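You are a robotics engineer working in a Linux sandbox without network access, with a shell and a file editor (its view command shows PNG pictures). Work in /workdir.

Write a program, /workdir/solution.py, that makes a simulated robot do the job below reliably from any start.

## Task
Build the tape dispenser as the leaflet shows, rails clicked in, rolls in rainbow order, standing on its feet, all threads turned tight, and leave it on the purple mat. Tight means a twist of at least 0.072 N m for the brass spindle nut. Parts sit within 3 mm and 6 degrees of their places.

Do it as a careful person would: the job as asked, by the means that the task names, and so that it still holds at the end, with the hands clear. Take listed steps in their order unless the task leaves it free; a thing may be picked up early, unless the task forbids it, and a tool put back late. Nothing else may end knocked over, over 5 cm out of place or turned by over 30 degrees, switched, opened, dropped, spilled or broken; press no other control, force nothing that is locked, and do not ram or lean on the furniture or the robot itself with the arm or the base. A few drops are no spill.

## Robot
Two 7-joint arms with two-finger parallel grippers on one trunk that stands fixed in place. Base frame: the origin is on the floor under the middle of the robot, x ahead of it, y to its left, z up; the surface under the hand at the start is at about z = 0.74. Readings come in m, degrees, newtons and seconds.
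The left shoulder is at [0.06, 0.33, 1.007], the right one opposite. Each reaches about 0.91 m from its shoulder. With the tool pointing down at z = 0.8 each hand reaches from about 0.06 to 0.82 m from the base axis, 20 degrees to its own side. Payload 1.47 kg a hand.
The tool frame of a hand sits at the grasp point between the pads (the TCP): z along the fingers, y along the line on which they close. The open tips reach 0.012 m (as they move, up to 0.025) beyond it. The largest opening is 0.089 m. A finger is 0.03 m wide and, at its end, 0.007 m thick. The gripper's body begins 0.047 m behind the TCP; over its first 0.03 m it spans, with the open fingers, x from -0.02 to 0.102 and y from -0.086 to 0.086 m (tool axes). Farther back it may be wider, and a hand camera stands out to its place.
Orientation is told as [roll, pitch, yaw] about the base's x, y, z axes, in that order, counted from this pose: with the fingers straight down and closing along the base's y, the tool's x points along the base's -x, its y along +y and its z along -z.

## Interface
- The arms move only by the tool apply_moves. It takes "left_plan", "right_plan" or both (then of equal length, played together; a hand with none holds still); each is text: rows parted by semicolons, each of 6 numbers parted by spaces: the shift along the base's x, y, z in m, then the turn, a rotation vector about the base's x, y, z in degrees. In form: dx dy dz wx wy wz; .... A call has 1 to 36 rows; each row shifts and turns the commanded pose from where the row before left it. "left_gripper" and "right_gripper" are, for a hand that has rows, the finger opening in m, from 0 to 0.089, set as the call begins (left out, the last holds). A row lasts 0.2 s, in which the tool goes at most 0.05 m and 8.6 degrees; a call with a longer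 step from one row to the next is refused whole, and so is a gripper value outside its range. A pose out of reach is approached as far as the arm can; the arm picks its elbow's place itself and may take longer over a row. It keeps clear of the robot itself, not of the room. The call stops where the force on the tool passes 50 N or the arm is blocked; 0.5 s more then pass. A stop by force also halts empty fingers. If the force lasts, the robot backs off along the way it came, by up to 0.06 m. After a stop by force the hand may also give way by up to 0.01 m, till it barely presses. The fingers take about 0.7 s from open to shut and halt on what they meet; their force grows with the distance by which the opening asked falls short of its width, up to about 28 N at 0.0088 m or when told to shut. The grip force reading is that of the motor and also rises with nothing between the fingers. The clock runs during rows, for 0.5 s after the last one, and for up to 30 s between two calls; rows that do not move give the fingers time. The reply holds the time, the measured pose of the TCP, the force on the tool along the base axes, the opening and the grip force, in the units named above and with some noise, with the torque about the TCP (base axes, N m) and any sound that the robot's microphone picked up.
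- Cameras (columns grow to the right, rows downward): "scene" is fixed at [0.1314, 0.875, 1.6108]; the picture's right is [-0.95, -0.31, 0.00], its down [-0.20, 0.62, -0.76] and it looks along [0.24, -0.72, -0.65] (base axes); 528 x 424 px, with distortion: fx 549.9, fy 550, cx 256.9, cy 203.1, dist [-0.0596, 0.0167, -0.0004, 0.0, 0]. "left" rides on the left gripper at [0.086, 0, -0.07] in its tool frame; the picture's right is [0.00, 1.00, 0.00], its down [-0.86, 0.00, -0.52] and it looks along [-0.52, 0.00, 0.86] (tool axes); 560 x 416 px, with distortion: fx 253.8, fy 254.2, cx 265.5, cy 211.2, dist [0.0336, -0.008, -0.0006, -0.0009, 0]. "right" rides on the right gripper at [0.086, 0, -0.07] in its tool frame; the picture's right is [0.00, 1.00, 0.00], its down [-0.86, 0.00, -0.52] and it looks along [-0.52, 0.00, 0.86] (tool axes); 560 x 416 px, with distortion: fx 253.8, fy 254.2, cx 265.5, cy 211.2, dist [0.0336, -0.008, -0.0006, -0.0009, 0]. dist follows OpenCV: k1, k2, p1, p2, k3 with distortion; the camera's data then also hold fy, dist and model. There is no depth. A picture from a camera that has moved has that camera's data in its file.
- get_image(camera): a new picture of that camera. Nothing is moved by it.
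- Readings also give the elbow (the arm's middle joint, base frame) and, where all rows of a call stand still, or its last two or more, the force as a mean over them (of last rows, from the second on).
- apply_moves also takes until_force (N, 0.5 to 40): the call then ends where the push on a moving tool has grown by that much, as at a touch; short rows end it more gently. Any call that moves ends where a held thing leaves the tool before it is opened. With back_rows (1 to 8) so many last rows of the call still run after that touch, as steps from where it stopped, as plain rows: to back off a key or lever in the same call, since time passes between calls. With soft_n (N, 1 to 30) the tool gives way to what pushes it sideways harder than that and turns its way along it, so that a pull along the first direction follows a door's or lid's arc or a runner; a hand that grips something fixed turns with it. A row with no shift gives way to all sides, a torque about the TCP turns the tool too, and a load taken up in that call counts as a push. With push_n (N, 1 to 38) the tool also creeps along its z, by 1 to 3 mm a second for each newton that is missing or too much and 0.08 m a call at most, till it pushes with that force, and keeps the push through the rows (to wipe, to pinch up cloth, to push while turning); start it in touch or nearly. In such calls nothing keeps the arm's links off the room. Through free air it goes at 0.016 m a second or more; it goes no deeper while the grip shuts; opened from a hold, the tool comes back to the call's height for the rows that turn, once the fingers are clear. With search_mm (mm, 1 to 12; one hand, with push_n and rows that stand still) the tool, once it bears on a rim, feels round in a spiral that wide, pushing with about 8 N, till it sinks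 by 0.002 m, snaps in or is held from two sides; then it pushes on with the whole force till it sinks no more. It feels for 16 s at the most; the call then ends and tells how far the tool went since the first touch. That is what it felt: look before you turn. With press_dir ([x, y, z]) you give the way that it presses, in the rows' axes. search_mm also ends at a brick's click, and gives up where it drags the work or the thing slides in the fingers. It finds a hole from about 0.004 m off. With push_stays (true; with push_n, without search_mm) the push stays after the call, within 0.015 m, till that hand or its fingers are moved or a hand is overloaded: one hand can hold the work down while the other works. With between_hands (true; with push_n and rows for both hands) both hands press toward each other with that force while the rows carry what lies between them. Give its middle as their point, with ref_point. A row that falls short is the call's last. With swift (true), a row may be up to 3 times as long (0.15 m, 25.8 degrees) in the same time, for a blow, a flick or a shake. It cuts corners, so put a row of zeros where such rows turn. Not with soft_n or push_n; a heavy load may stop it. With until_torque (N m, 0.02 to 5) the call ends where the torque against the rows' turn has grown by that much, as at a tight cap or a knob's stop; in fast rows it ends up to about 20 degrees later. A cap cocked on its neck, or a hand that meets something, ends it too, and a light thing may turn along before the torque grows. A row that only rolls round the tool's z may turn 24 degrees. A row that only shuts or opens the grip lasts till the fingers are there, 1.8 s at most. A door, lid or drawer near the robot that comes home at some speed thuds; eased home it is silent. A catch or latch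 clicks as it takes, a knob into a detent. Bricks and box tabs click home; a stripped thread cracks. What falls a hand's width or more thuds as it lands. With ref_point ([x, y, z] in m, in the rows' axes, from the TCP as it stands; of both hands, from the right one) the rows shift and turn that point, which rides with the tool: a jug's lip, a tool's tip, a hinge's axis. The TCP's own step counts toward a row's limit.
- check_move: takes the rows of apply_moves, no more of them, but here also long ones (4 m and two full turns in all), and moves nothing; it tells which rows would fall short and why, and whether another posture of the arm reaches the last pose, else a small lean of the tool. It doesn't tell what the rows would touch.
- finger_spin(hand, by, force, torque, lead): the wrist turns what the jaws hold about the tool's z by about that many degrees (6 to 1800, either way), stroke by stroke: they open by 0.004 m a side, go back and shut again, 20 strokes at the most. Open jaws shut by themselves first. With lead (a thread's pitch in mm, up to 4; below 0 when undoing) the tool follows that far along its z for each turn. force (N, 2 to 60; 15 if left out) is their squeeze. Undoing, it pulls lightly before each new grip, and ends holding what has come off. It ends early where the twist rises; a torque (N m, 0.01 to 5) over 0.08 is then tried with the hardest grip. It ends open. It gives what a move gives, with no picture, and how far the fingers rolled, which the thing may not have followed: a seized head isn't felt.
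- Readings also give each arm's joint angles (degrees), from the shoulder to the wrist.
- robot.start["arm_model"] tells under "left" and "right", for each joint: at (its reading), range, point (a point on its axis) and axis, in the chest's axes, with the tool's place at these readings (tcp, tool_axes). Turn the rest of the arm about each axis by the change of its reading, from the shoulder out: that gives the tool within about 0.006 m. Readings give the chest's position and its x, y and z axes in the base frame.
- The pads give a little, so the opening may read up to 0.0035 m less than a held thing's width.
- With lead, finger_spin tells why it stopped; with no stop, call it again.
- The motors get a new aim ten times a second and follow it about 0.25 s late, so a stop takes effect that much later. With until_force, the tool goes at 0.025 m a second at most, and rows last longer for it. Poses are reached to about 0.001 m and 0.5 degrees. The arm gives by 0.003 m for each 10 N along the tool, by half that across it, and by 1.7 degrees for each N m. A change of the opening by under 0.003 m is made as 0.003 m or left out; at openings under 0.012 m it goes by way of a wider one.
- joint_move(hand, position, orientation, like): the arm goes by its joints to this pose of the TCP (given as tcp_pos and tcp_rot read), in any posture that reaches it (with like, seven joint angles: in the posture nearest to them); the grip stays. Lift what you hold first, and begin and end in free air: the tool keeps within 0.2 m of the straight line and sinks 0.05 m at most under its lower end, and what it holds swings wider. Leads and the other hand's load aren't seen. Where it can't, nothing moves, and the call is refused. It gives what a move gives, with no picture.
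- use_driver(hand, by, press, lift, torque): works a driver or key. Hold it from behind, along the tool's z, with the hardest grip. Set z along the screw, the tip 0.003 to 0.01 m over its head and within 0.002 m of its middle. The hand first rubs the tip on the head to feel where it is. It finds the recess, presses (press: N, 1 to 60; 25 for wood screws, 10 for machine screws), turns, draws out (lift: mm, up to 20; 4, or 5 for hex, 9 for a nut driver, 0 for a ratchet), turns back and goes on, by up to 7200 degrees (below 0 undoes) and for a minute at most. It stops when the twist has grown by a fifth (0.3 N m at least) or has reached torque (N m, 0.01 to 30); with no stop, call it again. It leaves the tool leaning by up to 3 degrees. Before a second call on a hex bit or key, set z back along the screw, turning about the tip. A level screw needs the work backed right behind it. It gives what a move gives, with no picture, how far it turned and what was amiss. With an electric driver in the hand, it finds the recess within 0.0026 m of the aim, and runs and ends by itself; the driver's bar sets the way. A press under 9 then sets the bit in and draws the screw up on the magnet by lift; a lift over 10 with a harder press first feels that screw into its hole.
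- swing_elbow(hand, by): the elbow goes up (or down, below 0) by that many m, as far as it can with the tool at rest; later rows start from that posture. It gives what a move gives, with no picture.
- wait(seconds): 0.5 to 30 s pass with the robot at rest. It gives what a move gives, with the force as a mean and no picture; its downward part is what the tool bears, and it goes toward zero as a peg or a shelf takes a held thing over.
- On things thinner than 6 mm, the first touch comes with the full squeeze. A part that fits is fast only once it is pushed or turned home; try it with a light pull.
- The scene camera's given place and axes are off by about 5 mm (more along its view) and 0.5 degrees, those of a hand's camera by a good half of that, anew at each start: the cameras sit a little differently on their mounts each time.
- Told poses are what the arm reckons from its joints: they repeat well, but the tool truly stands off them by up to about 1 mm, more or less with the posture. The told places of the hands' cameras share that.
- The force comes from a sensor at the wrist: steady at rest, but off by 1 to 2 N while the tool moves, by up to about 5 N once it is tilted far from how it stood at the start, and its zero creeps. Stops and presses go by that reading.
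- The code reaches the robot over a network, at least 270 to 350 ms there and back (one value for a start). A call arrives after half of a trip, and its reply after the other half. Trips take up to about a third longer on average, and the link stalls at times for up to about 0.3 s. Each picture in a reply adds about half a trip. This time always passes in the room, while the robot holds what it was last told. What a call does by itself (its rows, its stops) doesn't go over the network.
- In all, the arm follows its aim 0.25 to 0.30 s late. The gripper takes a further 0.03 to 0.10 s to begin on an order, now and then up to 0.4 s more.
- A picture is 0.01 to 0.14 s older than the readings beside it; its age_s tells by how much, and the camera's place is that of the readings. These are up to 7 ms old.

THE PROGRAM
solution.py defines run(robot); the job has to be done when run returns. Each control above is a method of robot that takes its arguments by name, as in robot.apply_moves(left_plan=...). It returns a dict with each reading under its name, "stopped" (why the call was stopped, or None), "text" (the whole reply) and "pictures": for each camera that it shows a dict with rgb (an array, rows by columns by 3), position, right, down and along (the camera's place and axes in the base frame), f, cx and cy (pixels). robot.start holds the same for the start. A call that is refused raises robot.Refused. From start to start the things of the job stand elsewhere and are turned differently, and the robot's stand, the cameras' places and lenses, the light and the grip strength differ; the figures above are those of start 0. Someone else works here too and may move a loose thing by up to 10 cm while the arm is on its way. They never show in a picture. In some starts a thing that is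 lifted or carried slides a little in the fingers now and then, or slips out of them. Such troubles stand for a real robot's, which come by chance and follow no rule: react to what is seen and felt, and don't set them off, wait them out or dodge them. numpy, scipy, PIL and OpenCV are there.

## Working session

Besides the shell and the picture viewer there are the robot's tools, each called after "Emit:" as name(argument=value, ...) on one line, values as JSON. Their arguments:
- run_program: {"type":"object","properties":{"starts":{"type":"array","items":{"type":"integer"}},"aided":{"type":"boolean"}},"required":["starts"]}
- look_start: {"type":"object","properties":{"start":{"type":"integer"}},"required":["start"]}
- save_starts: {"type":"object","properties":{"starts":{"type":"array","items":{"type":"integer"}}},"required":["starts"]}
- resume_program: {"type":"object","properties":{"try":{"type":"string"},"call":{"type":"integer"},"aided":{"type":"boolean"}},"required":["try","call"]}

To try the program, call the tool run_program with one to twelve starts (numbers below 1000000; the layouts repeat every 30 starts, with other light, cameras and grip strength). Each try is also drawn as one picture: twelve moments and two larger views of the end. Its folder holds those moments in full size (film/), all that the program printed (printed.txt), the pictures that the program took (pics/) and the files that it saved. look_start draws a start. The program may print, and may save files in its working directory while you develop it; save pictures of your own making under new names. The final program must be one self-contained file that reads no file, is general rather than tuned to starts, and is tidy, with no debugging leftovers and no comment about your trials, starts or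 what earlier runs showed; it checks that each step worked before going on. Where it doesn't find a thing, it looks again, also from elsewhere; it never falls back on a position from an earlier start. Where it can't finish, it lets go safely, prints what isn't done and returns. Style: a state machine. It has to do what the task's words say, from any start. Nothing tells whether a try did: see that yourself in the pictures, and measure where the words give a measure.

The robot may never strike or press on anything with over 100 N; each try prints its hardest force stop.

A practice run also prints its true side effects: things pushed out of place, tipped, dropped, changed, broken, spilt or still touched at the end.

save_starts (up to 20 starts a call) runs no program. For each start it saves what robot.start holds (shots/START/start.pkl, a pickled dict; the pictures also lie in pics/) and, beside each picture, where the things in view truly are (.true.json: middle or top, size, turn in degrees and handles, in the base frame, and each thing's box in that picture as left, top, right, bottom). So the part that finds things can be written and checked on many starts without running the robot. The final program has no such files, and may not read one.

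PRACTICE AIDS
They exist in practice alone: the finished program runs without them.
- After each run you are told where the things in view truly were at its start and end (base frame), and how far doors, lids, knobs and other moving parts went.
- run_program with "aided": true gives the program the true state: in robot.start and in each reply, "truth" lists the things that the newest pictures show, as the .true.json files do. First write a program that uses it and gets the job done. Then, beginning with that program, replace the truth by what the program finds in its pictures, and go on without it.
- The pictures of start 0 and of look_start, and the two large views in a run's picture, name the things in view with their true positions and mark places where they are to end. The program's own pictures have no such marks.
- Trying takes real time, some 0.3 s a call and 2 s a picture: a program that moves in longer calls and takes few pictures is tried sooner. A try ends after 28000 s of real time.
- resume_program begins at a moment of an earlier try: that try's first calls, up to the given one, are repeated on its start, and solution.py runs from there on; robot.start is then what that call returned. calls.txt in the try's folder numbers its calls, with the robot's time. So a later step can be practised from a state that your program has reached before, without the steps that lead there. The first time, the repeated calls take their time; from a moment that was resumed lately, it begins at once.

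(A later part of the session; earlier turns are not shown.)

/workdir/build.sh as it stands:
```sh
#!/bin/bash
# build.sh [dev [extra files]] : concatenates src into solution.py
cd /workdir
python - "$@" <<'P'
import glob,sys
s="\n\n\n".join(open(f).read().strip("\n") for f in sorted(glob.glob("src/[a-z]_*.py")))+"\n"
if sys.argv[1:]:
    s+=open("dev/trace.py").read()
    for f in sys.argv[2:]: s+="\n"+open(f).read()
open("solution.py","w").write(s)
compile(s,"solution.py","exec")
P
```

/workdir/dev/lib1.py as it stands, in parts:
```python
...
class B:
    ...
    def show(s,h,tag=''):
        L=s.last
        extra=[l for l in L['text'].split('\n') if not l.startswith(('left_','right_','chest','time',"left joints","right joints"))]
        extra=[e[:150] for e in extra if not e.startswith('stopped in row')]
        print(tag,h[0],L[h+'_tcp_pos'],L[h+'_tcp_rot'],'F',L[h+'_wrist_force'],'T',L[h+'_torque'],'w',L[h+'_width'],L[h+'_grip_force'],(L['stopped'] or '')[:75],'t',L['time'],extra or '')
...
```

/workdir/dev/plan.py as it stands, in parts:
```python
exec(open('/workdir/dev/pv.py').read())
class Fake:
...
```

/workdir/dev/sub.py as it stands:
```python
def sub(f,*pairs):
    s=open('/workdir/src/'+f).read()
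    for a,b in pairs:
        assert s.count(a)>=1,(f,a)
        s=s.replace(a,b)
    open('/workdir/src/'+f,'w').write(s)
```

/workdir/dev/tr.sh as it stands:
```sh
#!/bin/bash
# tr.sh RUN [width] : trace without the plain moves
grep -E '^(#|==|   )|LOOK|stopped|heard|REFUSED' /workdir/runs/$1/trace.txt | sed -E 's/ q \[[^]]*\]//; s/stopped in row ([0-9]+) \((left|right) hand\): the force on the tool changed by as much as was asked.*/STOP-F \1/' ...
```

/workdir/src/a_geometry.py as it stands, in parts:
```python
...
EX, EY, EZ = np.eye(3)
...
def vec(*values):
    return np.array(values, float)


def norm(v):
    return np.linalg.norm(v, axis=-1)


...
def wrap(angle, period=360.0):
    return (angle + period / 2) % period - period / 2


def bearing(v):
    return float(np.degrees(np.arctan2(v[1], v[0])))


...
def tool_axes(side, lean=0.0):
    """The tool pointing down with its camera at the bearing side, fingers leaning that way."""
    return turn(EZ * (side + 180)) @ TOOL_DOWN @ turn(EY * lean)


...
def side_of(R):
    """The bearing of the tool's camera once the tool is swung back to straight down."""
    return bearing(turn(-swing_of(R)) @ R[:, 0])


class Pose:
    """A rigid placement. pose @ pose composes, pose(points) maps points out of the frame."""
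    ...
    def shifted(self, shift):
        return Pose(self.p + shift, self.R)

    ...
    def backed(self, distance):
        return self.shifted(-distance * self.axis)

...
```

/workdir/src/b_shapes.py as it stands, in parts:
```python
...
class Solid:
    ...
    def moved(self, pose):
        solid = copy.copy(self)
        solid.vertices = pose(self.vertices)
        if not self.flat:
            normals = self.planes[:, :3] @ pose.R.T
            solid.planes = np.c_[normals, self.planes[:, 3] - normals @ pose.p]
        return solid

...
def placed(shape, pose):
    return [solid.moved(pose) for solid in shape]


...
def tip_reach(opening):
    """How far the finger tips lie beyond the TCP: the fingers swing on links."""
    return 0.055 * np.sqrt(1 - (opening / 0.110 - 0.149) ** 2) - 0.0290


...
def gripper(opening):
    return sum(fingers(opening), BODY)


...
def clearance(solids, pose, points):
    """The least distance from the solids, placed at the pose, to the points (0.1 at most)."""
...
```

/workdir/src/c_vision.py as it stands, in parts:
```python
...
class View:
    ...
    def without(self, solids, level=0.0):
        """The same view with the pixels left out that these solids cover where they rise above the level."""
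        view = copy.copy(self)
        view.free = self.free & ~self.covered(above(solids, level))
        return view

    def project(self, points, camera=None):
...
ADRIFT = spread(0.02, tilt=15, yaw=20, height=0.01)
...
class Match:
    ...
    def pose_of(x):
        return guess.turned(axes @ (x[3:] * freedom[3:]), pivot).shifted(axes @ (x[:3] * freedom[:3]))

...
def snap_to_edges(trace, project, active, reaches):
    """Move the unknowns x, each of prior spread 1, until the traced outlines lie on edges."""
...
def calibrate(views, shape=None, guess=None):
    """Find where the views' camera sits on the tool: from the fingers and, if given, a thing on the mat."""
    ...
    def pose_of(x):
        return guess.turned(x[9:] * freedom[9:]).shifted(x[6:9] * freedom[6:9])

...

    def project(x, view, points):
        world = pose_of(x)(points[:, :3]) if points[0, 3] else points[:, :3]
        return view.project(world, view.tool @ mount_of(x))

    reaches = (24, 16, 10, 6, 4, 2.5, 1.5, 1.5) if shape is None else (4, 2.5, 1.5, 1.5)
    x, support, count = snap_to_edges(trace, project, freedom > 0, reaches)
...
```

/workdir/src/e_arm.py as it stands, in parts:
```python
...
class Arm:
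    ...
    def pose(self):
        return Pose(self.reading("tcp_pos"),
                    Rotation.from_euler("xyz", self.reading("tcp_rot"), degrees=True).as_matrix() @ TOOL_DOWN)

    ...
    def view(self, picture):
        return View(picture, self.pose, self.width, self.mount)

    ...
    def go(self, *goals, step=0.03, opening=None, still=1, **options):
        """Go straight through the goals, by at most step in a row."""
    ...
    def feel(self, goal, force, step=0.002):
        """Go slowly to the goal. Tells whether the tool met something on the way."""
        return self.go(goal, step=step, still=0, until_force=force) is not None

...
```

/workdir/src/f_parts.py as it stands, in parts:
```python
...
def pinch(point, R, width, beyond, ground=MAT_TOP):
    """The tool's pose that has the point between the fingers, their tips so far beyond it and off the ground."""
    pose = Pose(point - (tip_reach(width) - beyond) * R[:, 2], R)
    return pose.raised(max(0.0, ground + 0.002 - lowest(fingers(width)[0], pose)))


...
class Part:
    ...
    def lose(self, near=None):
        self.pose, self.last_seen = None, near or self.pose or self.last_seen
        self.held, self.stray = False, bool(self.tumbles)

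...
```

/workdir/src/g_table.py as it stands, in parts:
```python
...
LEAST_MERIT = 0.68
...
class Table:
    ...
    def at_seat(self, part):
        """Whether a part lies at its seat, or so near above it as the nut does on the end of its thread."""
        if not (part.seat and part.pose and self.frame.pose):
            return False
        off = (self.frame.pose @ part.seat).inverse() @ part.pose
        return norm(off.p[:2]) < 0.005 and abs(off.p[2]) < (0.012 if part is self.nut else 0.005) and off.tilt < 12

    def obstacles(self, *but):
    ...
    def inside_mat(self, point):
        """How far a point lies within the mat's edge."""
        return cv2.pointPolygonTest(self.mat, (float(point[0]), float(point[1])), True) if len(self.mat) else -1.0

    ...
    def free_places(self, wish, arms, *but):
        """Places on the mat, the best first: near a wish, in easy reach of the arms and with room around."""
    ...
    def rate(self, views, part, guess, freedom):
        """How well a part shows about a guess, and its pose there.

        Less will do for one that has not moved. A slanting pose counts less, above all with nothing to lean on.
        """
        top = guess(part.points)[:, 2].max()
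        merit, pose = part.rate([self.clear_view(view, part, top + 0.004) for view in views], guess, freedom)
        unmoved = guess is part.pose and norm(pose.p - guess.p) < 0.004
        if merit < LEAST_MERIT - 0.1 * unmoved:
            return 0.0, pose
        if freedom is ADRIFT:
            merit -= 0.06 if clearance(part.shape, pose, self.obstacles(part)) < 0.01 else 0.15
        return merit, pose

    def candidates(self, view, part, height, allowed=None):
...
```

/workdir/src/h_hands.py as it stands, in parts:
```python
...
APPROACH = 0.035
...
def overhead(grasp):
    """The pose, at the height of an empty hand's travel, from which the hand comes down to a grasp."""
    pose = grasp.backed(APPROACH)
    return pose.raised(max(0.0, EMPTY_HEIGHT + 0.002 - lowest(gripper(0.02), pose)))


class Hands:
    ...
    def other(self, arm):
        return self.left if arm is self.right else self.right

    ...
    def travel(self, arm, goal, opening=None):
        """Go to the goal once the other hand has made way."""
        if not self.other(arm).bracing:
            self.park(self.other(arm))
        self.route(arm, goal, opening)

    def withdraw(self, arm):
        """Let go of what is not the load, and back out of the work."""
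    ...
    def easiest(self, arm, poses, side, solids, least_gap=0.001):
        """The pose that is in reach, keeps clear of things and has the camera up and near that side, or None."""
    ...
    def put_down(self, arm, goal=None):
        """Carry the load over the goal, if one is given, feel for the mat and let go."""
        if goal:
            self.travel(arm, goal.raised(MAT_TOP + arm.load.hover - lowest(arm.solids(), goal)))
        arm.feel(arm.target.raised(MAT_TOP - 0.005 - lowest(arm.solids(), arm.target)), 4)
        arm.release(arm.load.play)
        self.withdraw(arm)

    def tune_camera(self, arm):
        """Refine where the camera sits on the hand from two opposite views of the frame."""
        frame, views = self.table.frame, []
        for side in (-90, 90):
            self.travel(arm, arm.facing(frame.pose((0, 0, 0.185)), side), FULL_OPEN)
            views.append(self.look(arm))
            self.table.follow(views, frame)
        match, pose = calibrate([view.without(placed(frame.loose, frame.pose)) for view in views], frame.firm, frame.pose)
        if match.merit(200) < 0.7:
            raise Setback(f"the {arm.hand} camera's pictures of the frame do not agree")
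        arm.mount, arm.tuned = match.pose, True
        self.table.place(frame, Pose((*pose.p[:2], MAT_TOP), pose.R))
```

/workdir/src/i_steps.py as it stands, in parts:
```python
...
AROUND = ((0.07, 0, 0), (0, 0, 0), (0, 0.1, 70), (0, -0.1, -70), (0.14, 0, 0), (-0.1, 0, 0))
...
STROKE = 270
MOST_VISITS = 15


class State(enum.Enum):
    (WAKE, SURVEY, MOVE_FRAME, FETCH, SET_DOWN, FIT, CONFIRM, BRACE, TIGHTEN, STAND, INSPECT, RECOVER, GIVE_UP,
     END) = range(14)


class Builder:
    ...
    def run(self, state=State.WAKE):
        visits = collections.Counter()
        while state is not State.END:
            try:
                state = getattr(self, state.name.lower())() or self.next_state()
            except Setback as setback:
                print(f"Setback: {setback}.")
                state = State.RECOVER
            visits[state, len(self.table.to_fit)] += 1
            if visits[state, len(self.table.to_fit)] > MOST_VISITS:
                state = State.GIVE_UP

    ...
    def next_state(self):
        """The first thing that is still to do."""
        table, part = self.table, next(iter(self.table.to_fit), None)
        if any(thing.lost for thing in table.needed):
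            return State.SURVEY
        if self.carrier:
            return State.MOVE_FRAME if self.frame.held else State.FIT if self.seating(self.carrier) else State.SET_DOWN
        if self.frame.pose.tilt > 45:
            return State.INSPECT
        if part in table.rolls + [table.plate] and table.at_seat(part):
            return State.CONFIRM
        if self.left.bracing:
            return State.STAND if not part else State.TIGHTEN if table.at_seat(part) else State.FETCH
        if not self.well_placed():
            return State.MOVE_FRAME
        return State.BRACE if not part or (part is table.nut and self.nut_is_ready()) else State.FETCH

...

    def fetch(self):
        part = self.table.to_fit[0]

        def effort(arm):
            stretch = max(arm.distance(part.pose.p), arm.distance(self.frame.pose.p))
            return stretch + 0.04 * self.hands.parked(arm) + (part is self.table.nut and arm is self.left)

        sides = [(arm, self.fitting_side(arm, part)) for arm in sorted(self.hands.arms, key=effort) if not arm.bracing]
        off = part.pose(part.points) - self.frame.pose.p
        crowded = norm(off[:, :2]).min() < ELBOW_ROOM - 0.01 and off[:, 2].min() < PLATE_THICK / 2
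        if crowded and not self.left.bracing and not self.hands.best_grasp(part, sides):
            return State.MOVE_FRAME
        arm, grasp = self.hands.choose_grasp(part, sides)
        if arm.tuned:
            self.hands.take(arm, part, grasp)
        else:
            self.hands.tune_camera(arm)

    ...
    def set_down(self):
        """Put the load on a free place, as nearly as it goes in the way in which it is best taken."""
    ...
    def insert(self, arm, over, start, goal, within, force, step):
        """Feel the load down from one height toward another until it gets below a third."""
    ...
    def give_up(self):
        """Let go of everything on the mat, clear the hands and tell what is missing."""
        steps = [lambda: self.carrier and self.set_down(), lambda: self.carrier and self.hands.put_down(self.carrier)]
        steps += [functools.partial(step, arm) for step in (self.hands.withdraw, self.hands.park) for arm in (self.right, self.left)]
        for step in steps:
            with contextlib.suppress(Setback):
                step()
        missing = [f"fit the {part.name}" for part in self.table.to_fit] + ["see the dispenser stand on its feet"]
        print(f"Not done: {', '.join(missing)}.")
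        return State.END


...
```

View /tmp/a.png

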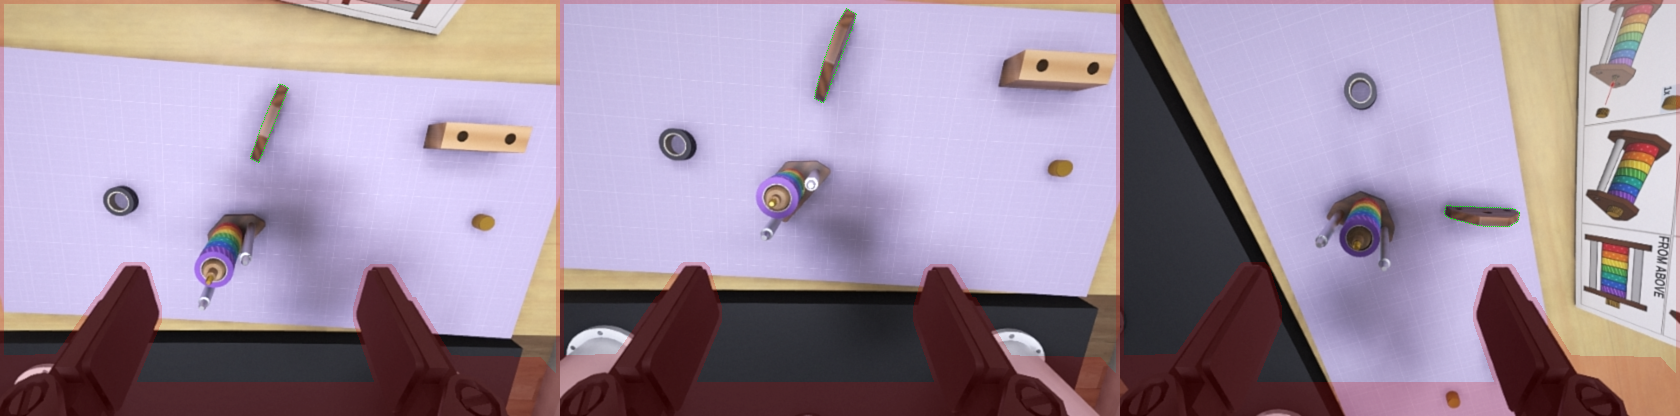

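```bash
cd /workdir && cat > /tmp/s7.py <<'E'
import sys; sys.path.insert(0,'/workdir/dev')
from sub import sub
sub('g_table.py',
('''        Less will do for one that has not moved. A slanting pose counts less, above all with nothing to lean on.
''','''        Less will do for one that has not moved. A slanting one needs something to lean on.
'''),
('''        if merit < LEAST_MERIT - 0.1 * unmoved:
            return 0.0, pose
        if freedom is ADRIFT:
            merit -= 0.06 if clearance(part.shape, pose, self.obstacles(part)) < 0.01 else 0.15
        return merit, pose
''','''        afloat = abs(wrap(pose.tilt, 90)) > 8 and clearance(part.shape, pose, self.obstacles(part)) > 0.01
        if afloat or merit < LEAST_MERIT - 0.1 * unmoved:
            return 0.0, pose
        return merit - 0.07 * (freedom is ADRIFT), pose
'''))
sub('h_hands.py',
('''    def tune_camera(self, arm):
''','''    def push_over(self, arm, part):
        """Lay a flat part down that stands on an edge. Tells whether there was room for that."""
        top = vec(*part.pose(part.anchors[0])[:2], part.pose(part.points)[:, 2].max() - 0.012)
        solids, obstacles = gripper(0.0), self.table.obstacles(part)
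        for way in sorted((part.pose.axis, -part.pose.axis), key=lambda way: -self.table.inside_mat(top + 0.05 * way)):
            starts = [pinch(top - 0.035 * way, tool_axes(bearing(way) + side), 0.0, 0.0) for side in (0, 90, 180, 270)]
            starts = [start for start in starts if clearance(solids, start.shifted(0.05 * way), obstacles) > 0.01]
            start = self.easiest(arm, starts, 0, solids, 0.005)
            if start:
                self.travel(arm, overhead(start), 0.0)
                part.lose()
                arm.go(start.backed(APPROACH), still=0)
                if not arm.feel(start, 6, step=0.005):
                    arm.feel(start.shifted(0.05 * way), 6, step=0.004)
                self.withdraw(arm)
                return True
        return False

    def tune_camera(self, arm):
'''))
sub('i_steps.py',
('''    (WAKE, SURVEY, MOVE_FRAME, FETCH, SET_DOWN, FIT, CONFIRM, BRACE, TIGHTEN, STAND, INSPECT, RECOVER, GIVE_UP,
     END) = range(14)
''','''    (WAKE, SURVEY, MOVE_FRAME, LAY_FLAT, FETCH, SET_DOWN, FIT, CONFIRM, BRACE, TIGHTEN, STAND, INSPECT, RECOVER,
     GIVE_UP, END) = range(15)
'''),
('''            return State.CONFIRM
''','''            return State.CONFIRM
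        if part is table.plate and abs(part.pose.tilt - 90) < 8:
            return State.LAY_FLAT
'''),
('''    def fetch(self):
''','''    def lay_flat(self):
        """Push over the end plate, which has come to stand on an edge, or first make room for that."""
        if not any(self.hands.push_over(arm, self.table.plate) for arm in (self.right, self.left)):
            return State.MOVE_FRAME

    def fetch(self):
'''))
E
python /tmp/s7.py; cat > dev/d5.py <<'E'
MOST_VISITS=25
def plan(rng):
    DROPS['end plate']=[1.3,1.6,1.85,2.0,1.15]
    STOP_AFTER[0]='end plate'
E
grep -n -A4 'DROP end plate 1.00' runs/031_start35/trace.txt | cut -c1-60; grep '^==' runs/031_start35/trace.txt | sed -n '18,24p'
```

```text
138:# DROP end plate 1.00 [ 0.3977 -0.0081  0.9091]
139-281 t576 apply r 4 {'right_gripper': 0.08410000000000001
140-282 t577 apply r 4 {} [0.3957, -0.0106, 0.9341] [0.1, 0.
141-283 t579 apply r 4 {'right_gripper': 0.0} [0.3957, -0.01
142-# Setback: the end plate slipped out of the fingers.
== SURVEY after call 268 t546 cpu 19
== FETCH after call 270 t548 cpu 21
== FIT after call 278 t566 cpu 24
== RECOVER after call 283 t579 cpu 25
== SURVEY after call 285 t588 cpu 25
== FETCH after call 293 t609 cpu 30
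== MOVE_FRAME after call 293 t609 cpu 30
```

```bash
cd /workdir && python dev/mkstate.py 031_start35 285 && ./build.sh dev dev/_state.py dev/drop.py dev/d5.py
```

```text
survey
```

Emit:
resume_program(try="031_start35", call=285, aided=true)

```text
start 35: the program ran to its end; ended at 885 s after 108 calls; force stops 0; side effects: none; picture: runs/032_start35/film.png
truly, at the start (base frame, m): purple mat top [0.394, -0.038, 0.752], turned -93.0 degrees; dispenser frame middle [0.438, -0.043, 0.822], turned -93.0 degrees; red washi roll middle [0.405, 0.097, 0.759], turned 87.0 degrees; orange washi roll middle [0.497, 0.232, 0.759], turned 87.0 degrees; yellow washi roll middle [0.412, 0.237, 0.759], turned 87.0 degrees; green washi roll middle [0.49, 0.093, 0.759], turned 87.0 degrees; teal washi roll middle [0.494, 0.162, 0.759], turned 87.0 degrees; blue washi roll middle [0.416, 0.306, 0.759], turned 87.0 degrees; purple washi roll middle [0.5, 0.302, 0.759], turned 87.0 degrees; end plate middle [0.379, -0.22, 0.758], turned -93.0 degrees; tape rail middle [0.497, -0.265, 0.819], turned 87.0 degrees; tape rail middle [0.495, -0.321, 0.819], turned 87.0 degrees; brass spindle nut middle [0.384, -0.338, 0.759], turned 87.0 degrees; purple project board middle [0.394, -0.038, 0.764], turned -93.0 degrees; black washi roll middle [0.409, 0.167, 0.759], turned 87.0 degrees; dispenser leaflet middle [0.75, -0.052, 0.873], turned -100.0 degrees
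truly, at the end (base frame, m): purple mat top [0.394, -0.038, 0.752], turned -93.0 degrees; dispenser frame middle [0.358, 0.018, 0.822], turned -131.0 degrees; red washi roll middle [0.361, 0.021, 0.771], turned 35.0 degrees; orange washi roll middle [0.36, 0.02, 0.786], turned 10.0 degrees; yellow washi roll middle [0.361, 0.019, 0.801], turned 17.0 degrees; green washi roll middle [0.361, 0.019, 0.816], turned 36.0 degrees; teal washi roll middle [0.361, 0.02, 0.831], turned 14.0 degrees; blue washi roll middle [0.361, 0.02, 0.846], turned 14.0 degrees; end plate middle [0.358, 0.019, 0.878], turned -131.0 degrees; tape rail middle [0.375, -0.013, 0.819], turned 78.0 degrees; tape rail middle [0.326, 0.031, 0.819], turned 98.0 degrees; purple project board middle [0.394, -0.038, 0.764], turned -93.0 degrees; black washi roll middle [0.409, 0.167, 0.759], turned 87.0 degrees; dispenser leaflet middle [0.75, -0.052, 0.873], turned -100.0 degrees
285 The first rail is on.
285 The second rail is on.
285 The red roll is on.
285 The orange roll is on.
285 The yellow roll is on.
285 The green roll is on.
285 The teal roll is on.
285 The blue roll is on.
285 The purple roll is on.
305 DROP end plate 1.30 [ 0.3832 -0.0027  0.9084]
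308 Setback: the end plate slipped out of the fingers.
323 DROP end plate 1.60 [0.3456 0.0339 0.909 ]
326 Setback: the end plate slipped out of the fingers.
354 DROP end plate 1.85 [0.3689 0.0163 0.9088]
357 Setback: the end plate slipped out of the fingers.
386 DROP end plate 2.00 [0.3607 0.0186 0.9088]
389 Setback: the end plate slipped out of the fingers.
393 The end plate is on.
```

```bash
cd /workdir && dev/tr.sh 032_start35 140 | grep -E 'settle end|gauge|^# [DS]|SET_DOWN|MOVE_FRAME|LAY|CONF|settle frame F' | sed -E 's/settle end plate //; s/ +/ /g' | cut -c1-130
```

```text
 True 0.96 0.96 0.91 [ 0.5091 -0.0406 0.782 ] err [-0.4 0.1 0. ] tilt 90/90.0 yaw 68.0/158.0
== LAY_FLAT after call 287 t593 cpu 5
 True 0.96 0.96 0.88 [ 0.4977 -0.0697 0.752 ] err [ 0.1 -0.1 0. ] tilt 0/0.0 yaw 158.0/158.0
 True 0.89 0.96 0.96 raw 0.96 moved [ 0.1 -0. 0. ] err [ 0. -0. 0.] tilt 0/0.0 yaw 158.0/158.1
 True 0.89 0.96 0.89 raw 0.96 moved [-0.2 0.1 0. ] err [ 0.2 -0.2 0. ] tilt 0/0.0 yaw 158.0/158.1
# DROP end plate 1.30 [ 0.3832 -0.0027 0.9084]
# Setback: the end plate slipped out of the fingers.
 True 0.93 0.93 0.86 [0.4606 0.0159 0.752 ] err [-0.9 -0.2 0. ] tilt 180/0.0 yaw 24.0/24.4
 True 0.88 0.95 0.94 raw 0.95 moved [-0.2 -0.1 0. ] err [-0.7 -0.1 0. ] tilt 180/0.0 yaw 24.0/24.4
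 True 0.88 0.95 0.88 raw 0.95 moved [-0.4 0.4 0. ] err [-0.3 -0.5 0. ] tilt 180/0.0 yaw 24.0/24.4
# DROP end plate 1.60 [0.3456 0.0339 0.909 ]
# Setback: the end plate slipped out of the fingers.
 True 0.95 0.95 0.91 [0.3469 0.123 0.752 ] err [-0.1 0.6 0. ] tilt 0/0.0 yaw 217.0/-143.2
 True 0.88 0.96 0.96 raw 0.95 moved [-0.1 0.8 0. ] err [ 0. -0.1 0. ] tilt 0/0.0 yaw 217.0/-142.9
 True 0.88 0.95 0.88 raw 0.95 moved [ 0. -0.1 0. ] err [-0. -0. 0.] tilt 0/0.0 yaw 217.0/-143.0
== SET_DOWN after call 336 t729 cpu 39
 True 0.95 0.95 0.88 [ 0.3825 -0.1631 0.752 ] err [ 0.1 -0.5 0. ] tilt 0/0.0 yaw 213.0/-146.9
 True 0.88 0.95 0.95 raw 0.95 moved [-0.1 -0.3 0. ] err [ 0.2 -0.1 0. ] tilt 0/0.0 yaw 213.0/-146.8
 True 0.88 0.95 0.95 raw 0.95 moved [0. 0.2 0. ] err [ 0.2 -0.3 0. ] tilt 0/0.0 yaw 213.0/-146.9
# DROP end plate 1.85 [0.3689 0.0163 0.9088]
# Setback: the end plate slipped out of the fingers.
 True 0.95 0.95 0.87 [0.4649 0.0751 0.752 ] err [0.1 0.3 0. ] tilt 180/0.0 yaw 101.0/101.5
 True 0.90 0.97 0.97 raw 0.97 moved [-0.1 0.6 0. ] err [ 0.2 -0.3 0. ] tilt 180/0.0 yaw 101.0/101.5
 True 0.89 0.96 0.89 raw 0.96 moved [ 0.1 -0. 0. ] err [ 0.1 -0.2 0. ] tilt 180/0.0 yaw 101.0/101.3
== SET_DOWN after call 368 t820 cpu 60
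 True 0.95 0.95 0.87 [ 0.3774 -0.158 0.752 ] err [-0. -0.5 0. ] tilt 180/0.0 yaw 33.0/33.1
 True 0.89 0.96 0.96 raw 0.96 moved [-0.2 -0.4 0. ] err [ 0.2 -0. 0. ] tilt 180/0.0 yaw 33.0/32.9
 True 0.88 0.95 0.95 raw 0.95 moved [-0.1 0. 0. ] err [ 0.3 -0. 0. ] tilt 180/0.0 yaw 33.0/33.0
# DROP end plate 2.00 [0.3607 0.0186 0.9088]
# Setback: the end plate slipped out of the fingers.
 True 0.80 0.91 0.91 [0.3602 0.021 0.8711] err [-0.2 0.3 0.9] tilt 180/0.2 yaw -41.0/-41.3
== CONFIRM after call 391 t876 cpu 74
 True 0.94 raw 0.94 moved [ 0.1 -0.1 0.3] err [-0.2 0.4 0.7] tilt 180/0.7 yaw -41.0/-41.4
```

```bash
cd /workdir; awk 'length>120{print FILENAME":"FNR": "$0}' src/*.py; python -m pyflakes solution.py 2>&1 | head -3; python -m pycodestyle --version 2>&1 | head -1
```

```text
src/c_vision.py:220:     x, support, count = snap_to_edges(trace, lambda x, view, points: view.project(pose_of(x)(points)), freedom > 0, reaches)
src/d_search.py:13:         cv2.fillConvexPoly(labels, np.round((hull - low) * 16).astype(np.int32), 1 + colours.index(solid.colour), shift=4)
src/f_parts.py:120:         """Above 0 where the underside at this pose shows a hole, below 0 where it is plain, 0 where it does not show."""
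src/h_hands.py:198:         match, pose = calibrate([view.without(placed(frame.loose, frame.pose)) for view in views], frame.firm, frame.pose)
src/i_steps.py:4: OVER_MAT = ((0, 0.2, 0), (0, -0.2, 0), (0, 0, 0), (0.1, 0.2, 60), (0.1, -0.2, -60), (-0.1, 0.25, -60), (-0.1, -0.25, 60),
src/i_steps.py:77:         area = self.table.mat if len(self.table.mat) else np.array([arm.rest.p[:2] + (0.15, 0) for arm in self.hands.arms])
src/i_steps.py:79:         rounds = [(part.last_seen(part.anchors[0])[:2], AROUND) for part in self.table.needed if part.lost and part.last_seen]
src/i_steps.py:128:         for point in self.table.free_places((self.frame.pose or self.frame.last_seen).p, self.hands.arms, self.frame)[:300]:
src/i_steps.py:220:             {Rail: self.fit_rail, Roll: self.fit_roll, Plate: self.fit_plate, Nut: self.fit_nut}[type(part)](arm, part, over)
src/i_steps.py:319:             return Pose(self.frame.pose(nut.seat.p + EZ * (0.003 + tip_reach(nut.width))), tool_axes(side_of(arm.target.R)))
src/i_steps.py:387:         steps += [functools.partial(step, arm) for step in (self.hands.withdraw, self.hands.park) for arm in (self.right, self.left)]
python3.13: No module named pyflakes
python3.13: No module named pycodestyle
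```

```bash
cd /workdir && cat > /tmp/s8.py <<'E'
import sys; sys.path.insert(0,'/workdir/dev')
from sub import sub
sub('c_vision.py',
('''    x, support, count = snap_to_edges(trace, lambda x, view, points: view.project(pose_of(x)(points)), freedom > 0, reaches)
''','''    def project(x, view, points):
        return view.project(pose_of(x)(points))

    x, support, count = snap_to_edges(trace, project, freedom > 0, reaches)
'''))
sub('d_search.py',
('''        cv2.fillConvexPoly(labels, np.round((hull - low) * 16).astype(np.int32), 1 + colours.index(solid.colour), shift=4)
''','''        corners = np.round((hull - low) * 16).astype(np.int32)
        cv2.fillConvexPoly(labels, corners, 1 + colours.index(solid.colour), shift=4)
'''))
sub('f_parts.py',
('''"""Above 0 where the underside at this pose shows a hole, below 0 where it is plain, 0 where it does not show."""''',
 '''"""Above 0 where the underside at this pose shows a hole, below 0 where it is plain, 0 where it is unseen."""'''))
sub('g_table.py',
('''        return norm(off.p[:2]) < 0.005 and abs(off.p[2]) < (0.012 if part is self.nut else 0.005) and off.tilt < 12
''','''        near = norm(off.p[:2]) < 0.005 and abs(off.p[2]) < (0.012 if part is self.nut else 0.005)
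        return near and off.tilt < 12 and (isinstance(part, Round) or abs(off.yaw) < 8)
'''))
sub('h_hands.py',
('''        match, pose = calibrate([view.without(placed(frame.loose, frame.pose)) for view in views], frame.firm, frame.pose)
''','''        views = [view.without(placed(frame.loose, frame.pose)) for view in views]
        match, pose = calibrate(views, frame.firm, frame.pose)
'''))
sub('i_steps.py',
('''OVER_MAT = ((0, 0.2, 0), (0, -0.2, 0), (0, 0, 0), (0.1, 0.2, 60), (0.1, -0.2, -60), (-0.1, 0.25, -60), (-0.1, -0.25, 60),
            (0, 0.38, 0), (0, -0.38, 0))
''','''OVER_MAT = ((0, 0.2, 0), (0, -0.2, 0), (0, 0, 0), (0.1, 0.2, 60), (0.1, -0.2, -60),
            (-0.1, 0.25, -60), (-0.1, -0.25, 60), (0, 0.38, 0), (0, -0.38, 0))
'''),
('''    (WAKE, SURVEY, MOVE_FRAME, LAY_FLAT, FETCH, SET_DOWN, FIT, CONFIRM, BRACE, TIGHTEN, STAND, INSPECT, RECOVER,
     GIVE_UP, END) = range(15)
''','''    WAKE = enum.auto()         # find how the cameras sit, and bring the elbows up
    SURVEY = enum.auto()       # look for what is needed and not known
    MOVE_FRAME = enum.auto()   # stand the frame where both hands can work on it
    LAY_FLAT = enum.auto()     # push over an end plate that has fallen on its edge
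    FETCH = enum.auto()        # take the next part
    SET_DOWN = enum.auto()     # put down a part that cannot be fitted as it is held
    FIT = enum.auto()          # put the part on the frame
    CONFIRM = enum.auto()      # see that it lies on its seat
    BRACE = enum.auto()        # hold the frame with the left hand
    TIGHTEN = enum.auto()      # screw the nut tight with the right hand
    STAND = enum.auto()        # turn the dispenser onto its feet
    INSPECT = enum.auto()      # see that it stands on the mat
    RECOVER = enum.auto()      # back out after a setback
    GIVE_UP = enum.auto()      # let go safely and tell what is not done
    END = enum.auto()
'''),
('''        area = self.table.mat if len(self.table.mat) else np.array([arm.rest.p[:2] + (0.15, 0) for arm in self.hands.arms])
        low, high = area.min(0), area.max(0)
        rounds = [(part.last_seen(part.anchors[0])[:2], AROUND) for part in self.table.needed if part.lost and part.last_seen]
''','''        area = self.table.mat if len(self.table.mat) else [arm.rest.p[:2] + (0.15, 0) for arm in self.hands.arms]
        low, high = np.min(area, 0), np.max(area, 0)
        lost = [part for part in self.table.needed if part.lost and part.last_seen]
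        rounds = [(part.last_seen(part.anchors[0])[:2], AROUND) for part in lost]
'''),
('''        for point in self.table.free_places((self.frame.pose or self.frame.last_seen).p, self.hands.arms, self.frame)[:300]:
''','''        here = self.frame.pose or self.frame.last_seen
        for point in self.table.free_places(here.p, self.hands.arms, self.frame)[:300]:
'''),
('''            {Rail: self.fit_rail, Roll: self.fit_roll, Plate: self.fit_plate, Nut: self.fit_nut}[type(part)](arm, part, over)
''','''            ways = {Rail: self.fit_rail, Roll: self.fit_roll, Plate: self.fit_plate, Nut: self.fit_nut}
            ways[type(part)](arm, part, over)
'''),
('''            return Pose(self.frame.pose(nut.seat.p + EZ * (0.003 + tip_reach(nut.width))), tool_axes(side_of(arm.target.R)))
''','''            point = nut.seat.p + EZ * (0.003 + tip_reach(nut.width))
            return Pose(self.frame.pose(point), tool_axes(side_of(arm.target.R)))
'''),
('''        steps = [lambda: self.carrier and self.set_down(), lambda: self.carrier and self.hands.put_down(self.carrier)]
        steps += [functools.partial(step, arm) for step in (self.hands.withdraw, self.hands.park) for arm in (self.right, self.left)]
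        for step in steps:
            with contextlib.suppress(Setback):
                step()
''','''        with contextlib.suppress(*TROUBLES):
            if self.carrier:
                self.set_down()
        with contextlib.suppress(*TROUBLES):
            if self.carrier:
                self.hands.put_down(self.carrier)
        for step, arm in itertools.product((self.hands.withdraw, self.hands.park), (self.right, self.left)):
            with contextlib.suppress(*TROUBLES):
                step(arm)
'''),
('''            except Setback as setback:
''','''            except TROUBLES as setback:
'''),
('''MOST_VISITS = 15
''','''MOST_VISITS = 20
# A fit to a picture that shows too little may fail in its arithmetic. That is a setback like any other.
TROUBLES = (Setback, ValueError, cv2.error)
'''))
E
python /tmp/s8.py; awk 'length>120{print FILENAME":"FNR": "$0}' src/*.py; ./build.sh dev; time python dev/plan.py 0 7 13 2>&1 | tail -8
```

```text
Traceback (most recent call last):
  File "/workdir/dev/plan.py", line 38, in <module>
    try: dry(b,out)
         ~~~^^^^^^^
  File "/workdir/dev/plan.py", line 26, in dry
    if not b.nut_is_handy(): out.append('UNHANDY')
           ^^^^^^^^^^^^^^
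AttributeError: 'Builder' object has no attribute 'nut_is_handy'. Did you mean: 'nut_is_ready'?
real	0m2.964s
user	0m2.992s
sys	0m0.092s
```

```bash
cd /workdir && ls && ls src dev && wc -l src/*.py && cat build.sh && cat dev/sum.sh
```

```text
build.sh
dev
old
pics
runs
shots
solution.py
src
start0
tab.py
dev:
_state.py
cam.py
d1.py
d2.py
d3.py
d4.py
d5.py
drop.py
dv.py
e1.py
e10.py
e11.py
e12.py
e2.py
e3.py
e4.py
e5.py
e6.py
e7.py
e8.py
e9.py
fit.py
geo_fit.py
kin.py
lib0.py
lib1.py
mkstate.py
model0.py
plan.py
pv.py
sub.py
sum.sh
tr.sh
trace.py

src:
a_geometry.py
b_shapes.py
c_vision.py
d_search.py
e_arm.py
f_parts.py
g_table.py
h_hands.py
i_steps.py
  114 src/a_geometry.py
  188 src/b_shapes.py
  283 src/c_vision.py
   81 src/d_search.py
  222 src/e_arm.py
  232 src/f_parts.py
  168 src/g_table.py
  203 src/h_hands.py
  420 src/i_steps.py
 1911 total
#!/bin/bash
# build.sh [dev [extra files]] : concatenates src into solution.py
cd /workdir
python - "$@" <<'P'
import glob,sys
s="\n\n\n".join(open(f).read().strip("\n") for f in sorted(glob.glob("src/[a-z]_*.py")))+"\n"
if sys.argv[1:]:
    s+=open("dev/trace.py").read()
    for f in sys.argv[2:]: s+="\n"+open(f).read()
open("solution.py","w").write(s)
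compile(s,"solution.py","exec")
P
#!/bin/bash
# sum.sh RUNPREFIX : one-screen summary of anomalies
for d in /workdir/runs/$1*; do python - $d <<'Q'
import re,sys
d=sys.argv[1]; L=open(d+'/trace.txt').read().split('\n'); print('##',d.split('/')[-1])
low=[]; last=''
for l in L:
    m=re.match(r'(\d+) ',l)
    if m: last=m.group(1)
    if l.startswith('# Set') or l.startswith('# Not') or 'REFUSED' in l or 'LOSE' in l or 'thud' in l or 'crack' in l: print(' ',last,l[:120] if 'heard' not in l else l[l.index('heard'):][:40])
    m=re.match(r'   settle (.*?) (True|False) ([\d. ]*?)\s*(?:raw ([\d.]+))? (moved \[(.*?)\])?',l)
    if m and m.group(2)=='True':
        mer=max(map(float,m.group(3).split() or [0])) if m.group(3).strip() else None
        e=re.search(r'err \[(.*?)\]',l); e=e and max(abs(float(x)) for x in e.group(1).split())
        mv=re.search(r'moved \[(.*?)\]',l); mv=mv and max(abs(float(x)) for x in mv.group(1).split())
        f=float(l.split('True')[1].split()[0])
        if (0<f<0.76) or (e and e>3.5) or (mv and mv>6): print(' ',last,l.strip()[:150])
    if l.startswith('   gauge'):
        e=re.search(r'err \[(.*?)\]',l); e=e and max(abs(float(x)) for x in e.group(1).split())
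        v=re.findall(r'\[(.*?)\]',l); big=max(abs(float(x)) for x in (v[0]+' '+v[1]).split())
        if big>1.4 or (e and e>1.5) or max(map(float,re.findall(r' (\d\.\d\d)',l)[:4]))<0.8: print(' ',last,l.strip()[:170])
    if l.startswith('   calibrate') and float(l.split()[1])<0.88: print(' ',last,l.strip())
    if 'stopped' in l and 'as much as was asked' not in l and 'torque grew' not in l and 'left the tool' not in l: print(' ',last,l[l.index('stopped'):][:160])
st=[(l.split()[1],int(l.split()[5][1:])) for l in L if l.startswith('==')]
print('  states',len(st),'dithers',[ (i) for i in [sum("'until_force'" in x and 'as much as' in x for x in seg.split('\n')) for seg in '\n'.join(L).split('\n== ') if seg.startswith('FIT')]], L[-2][:60], [l for l in L if l.startswith('==')][-1][-16:])
Q
done
```

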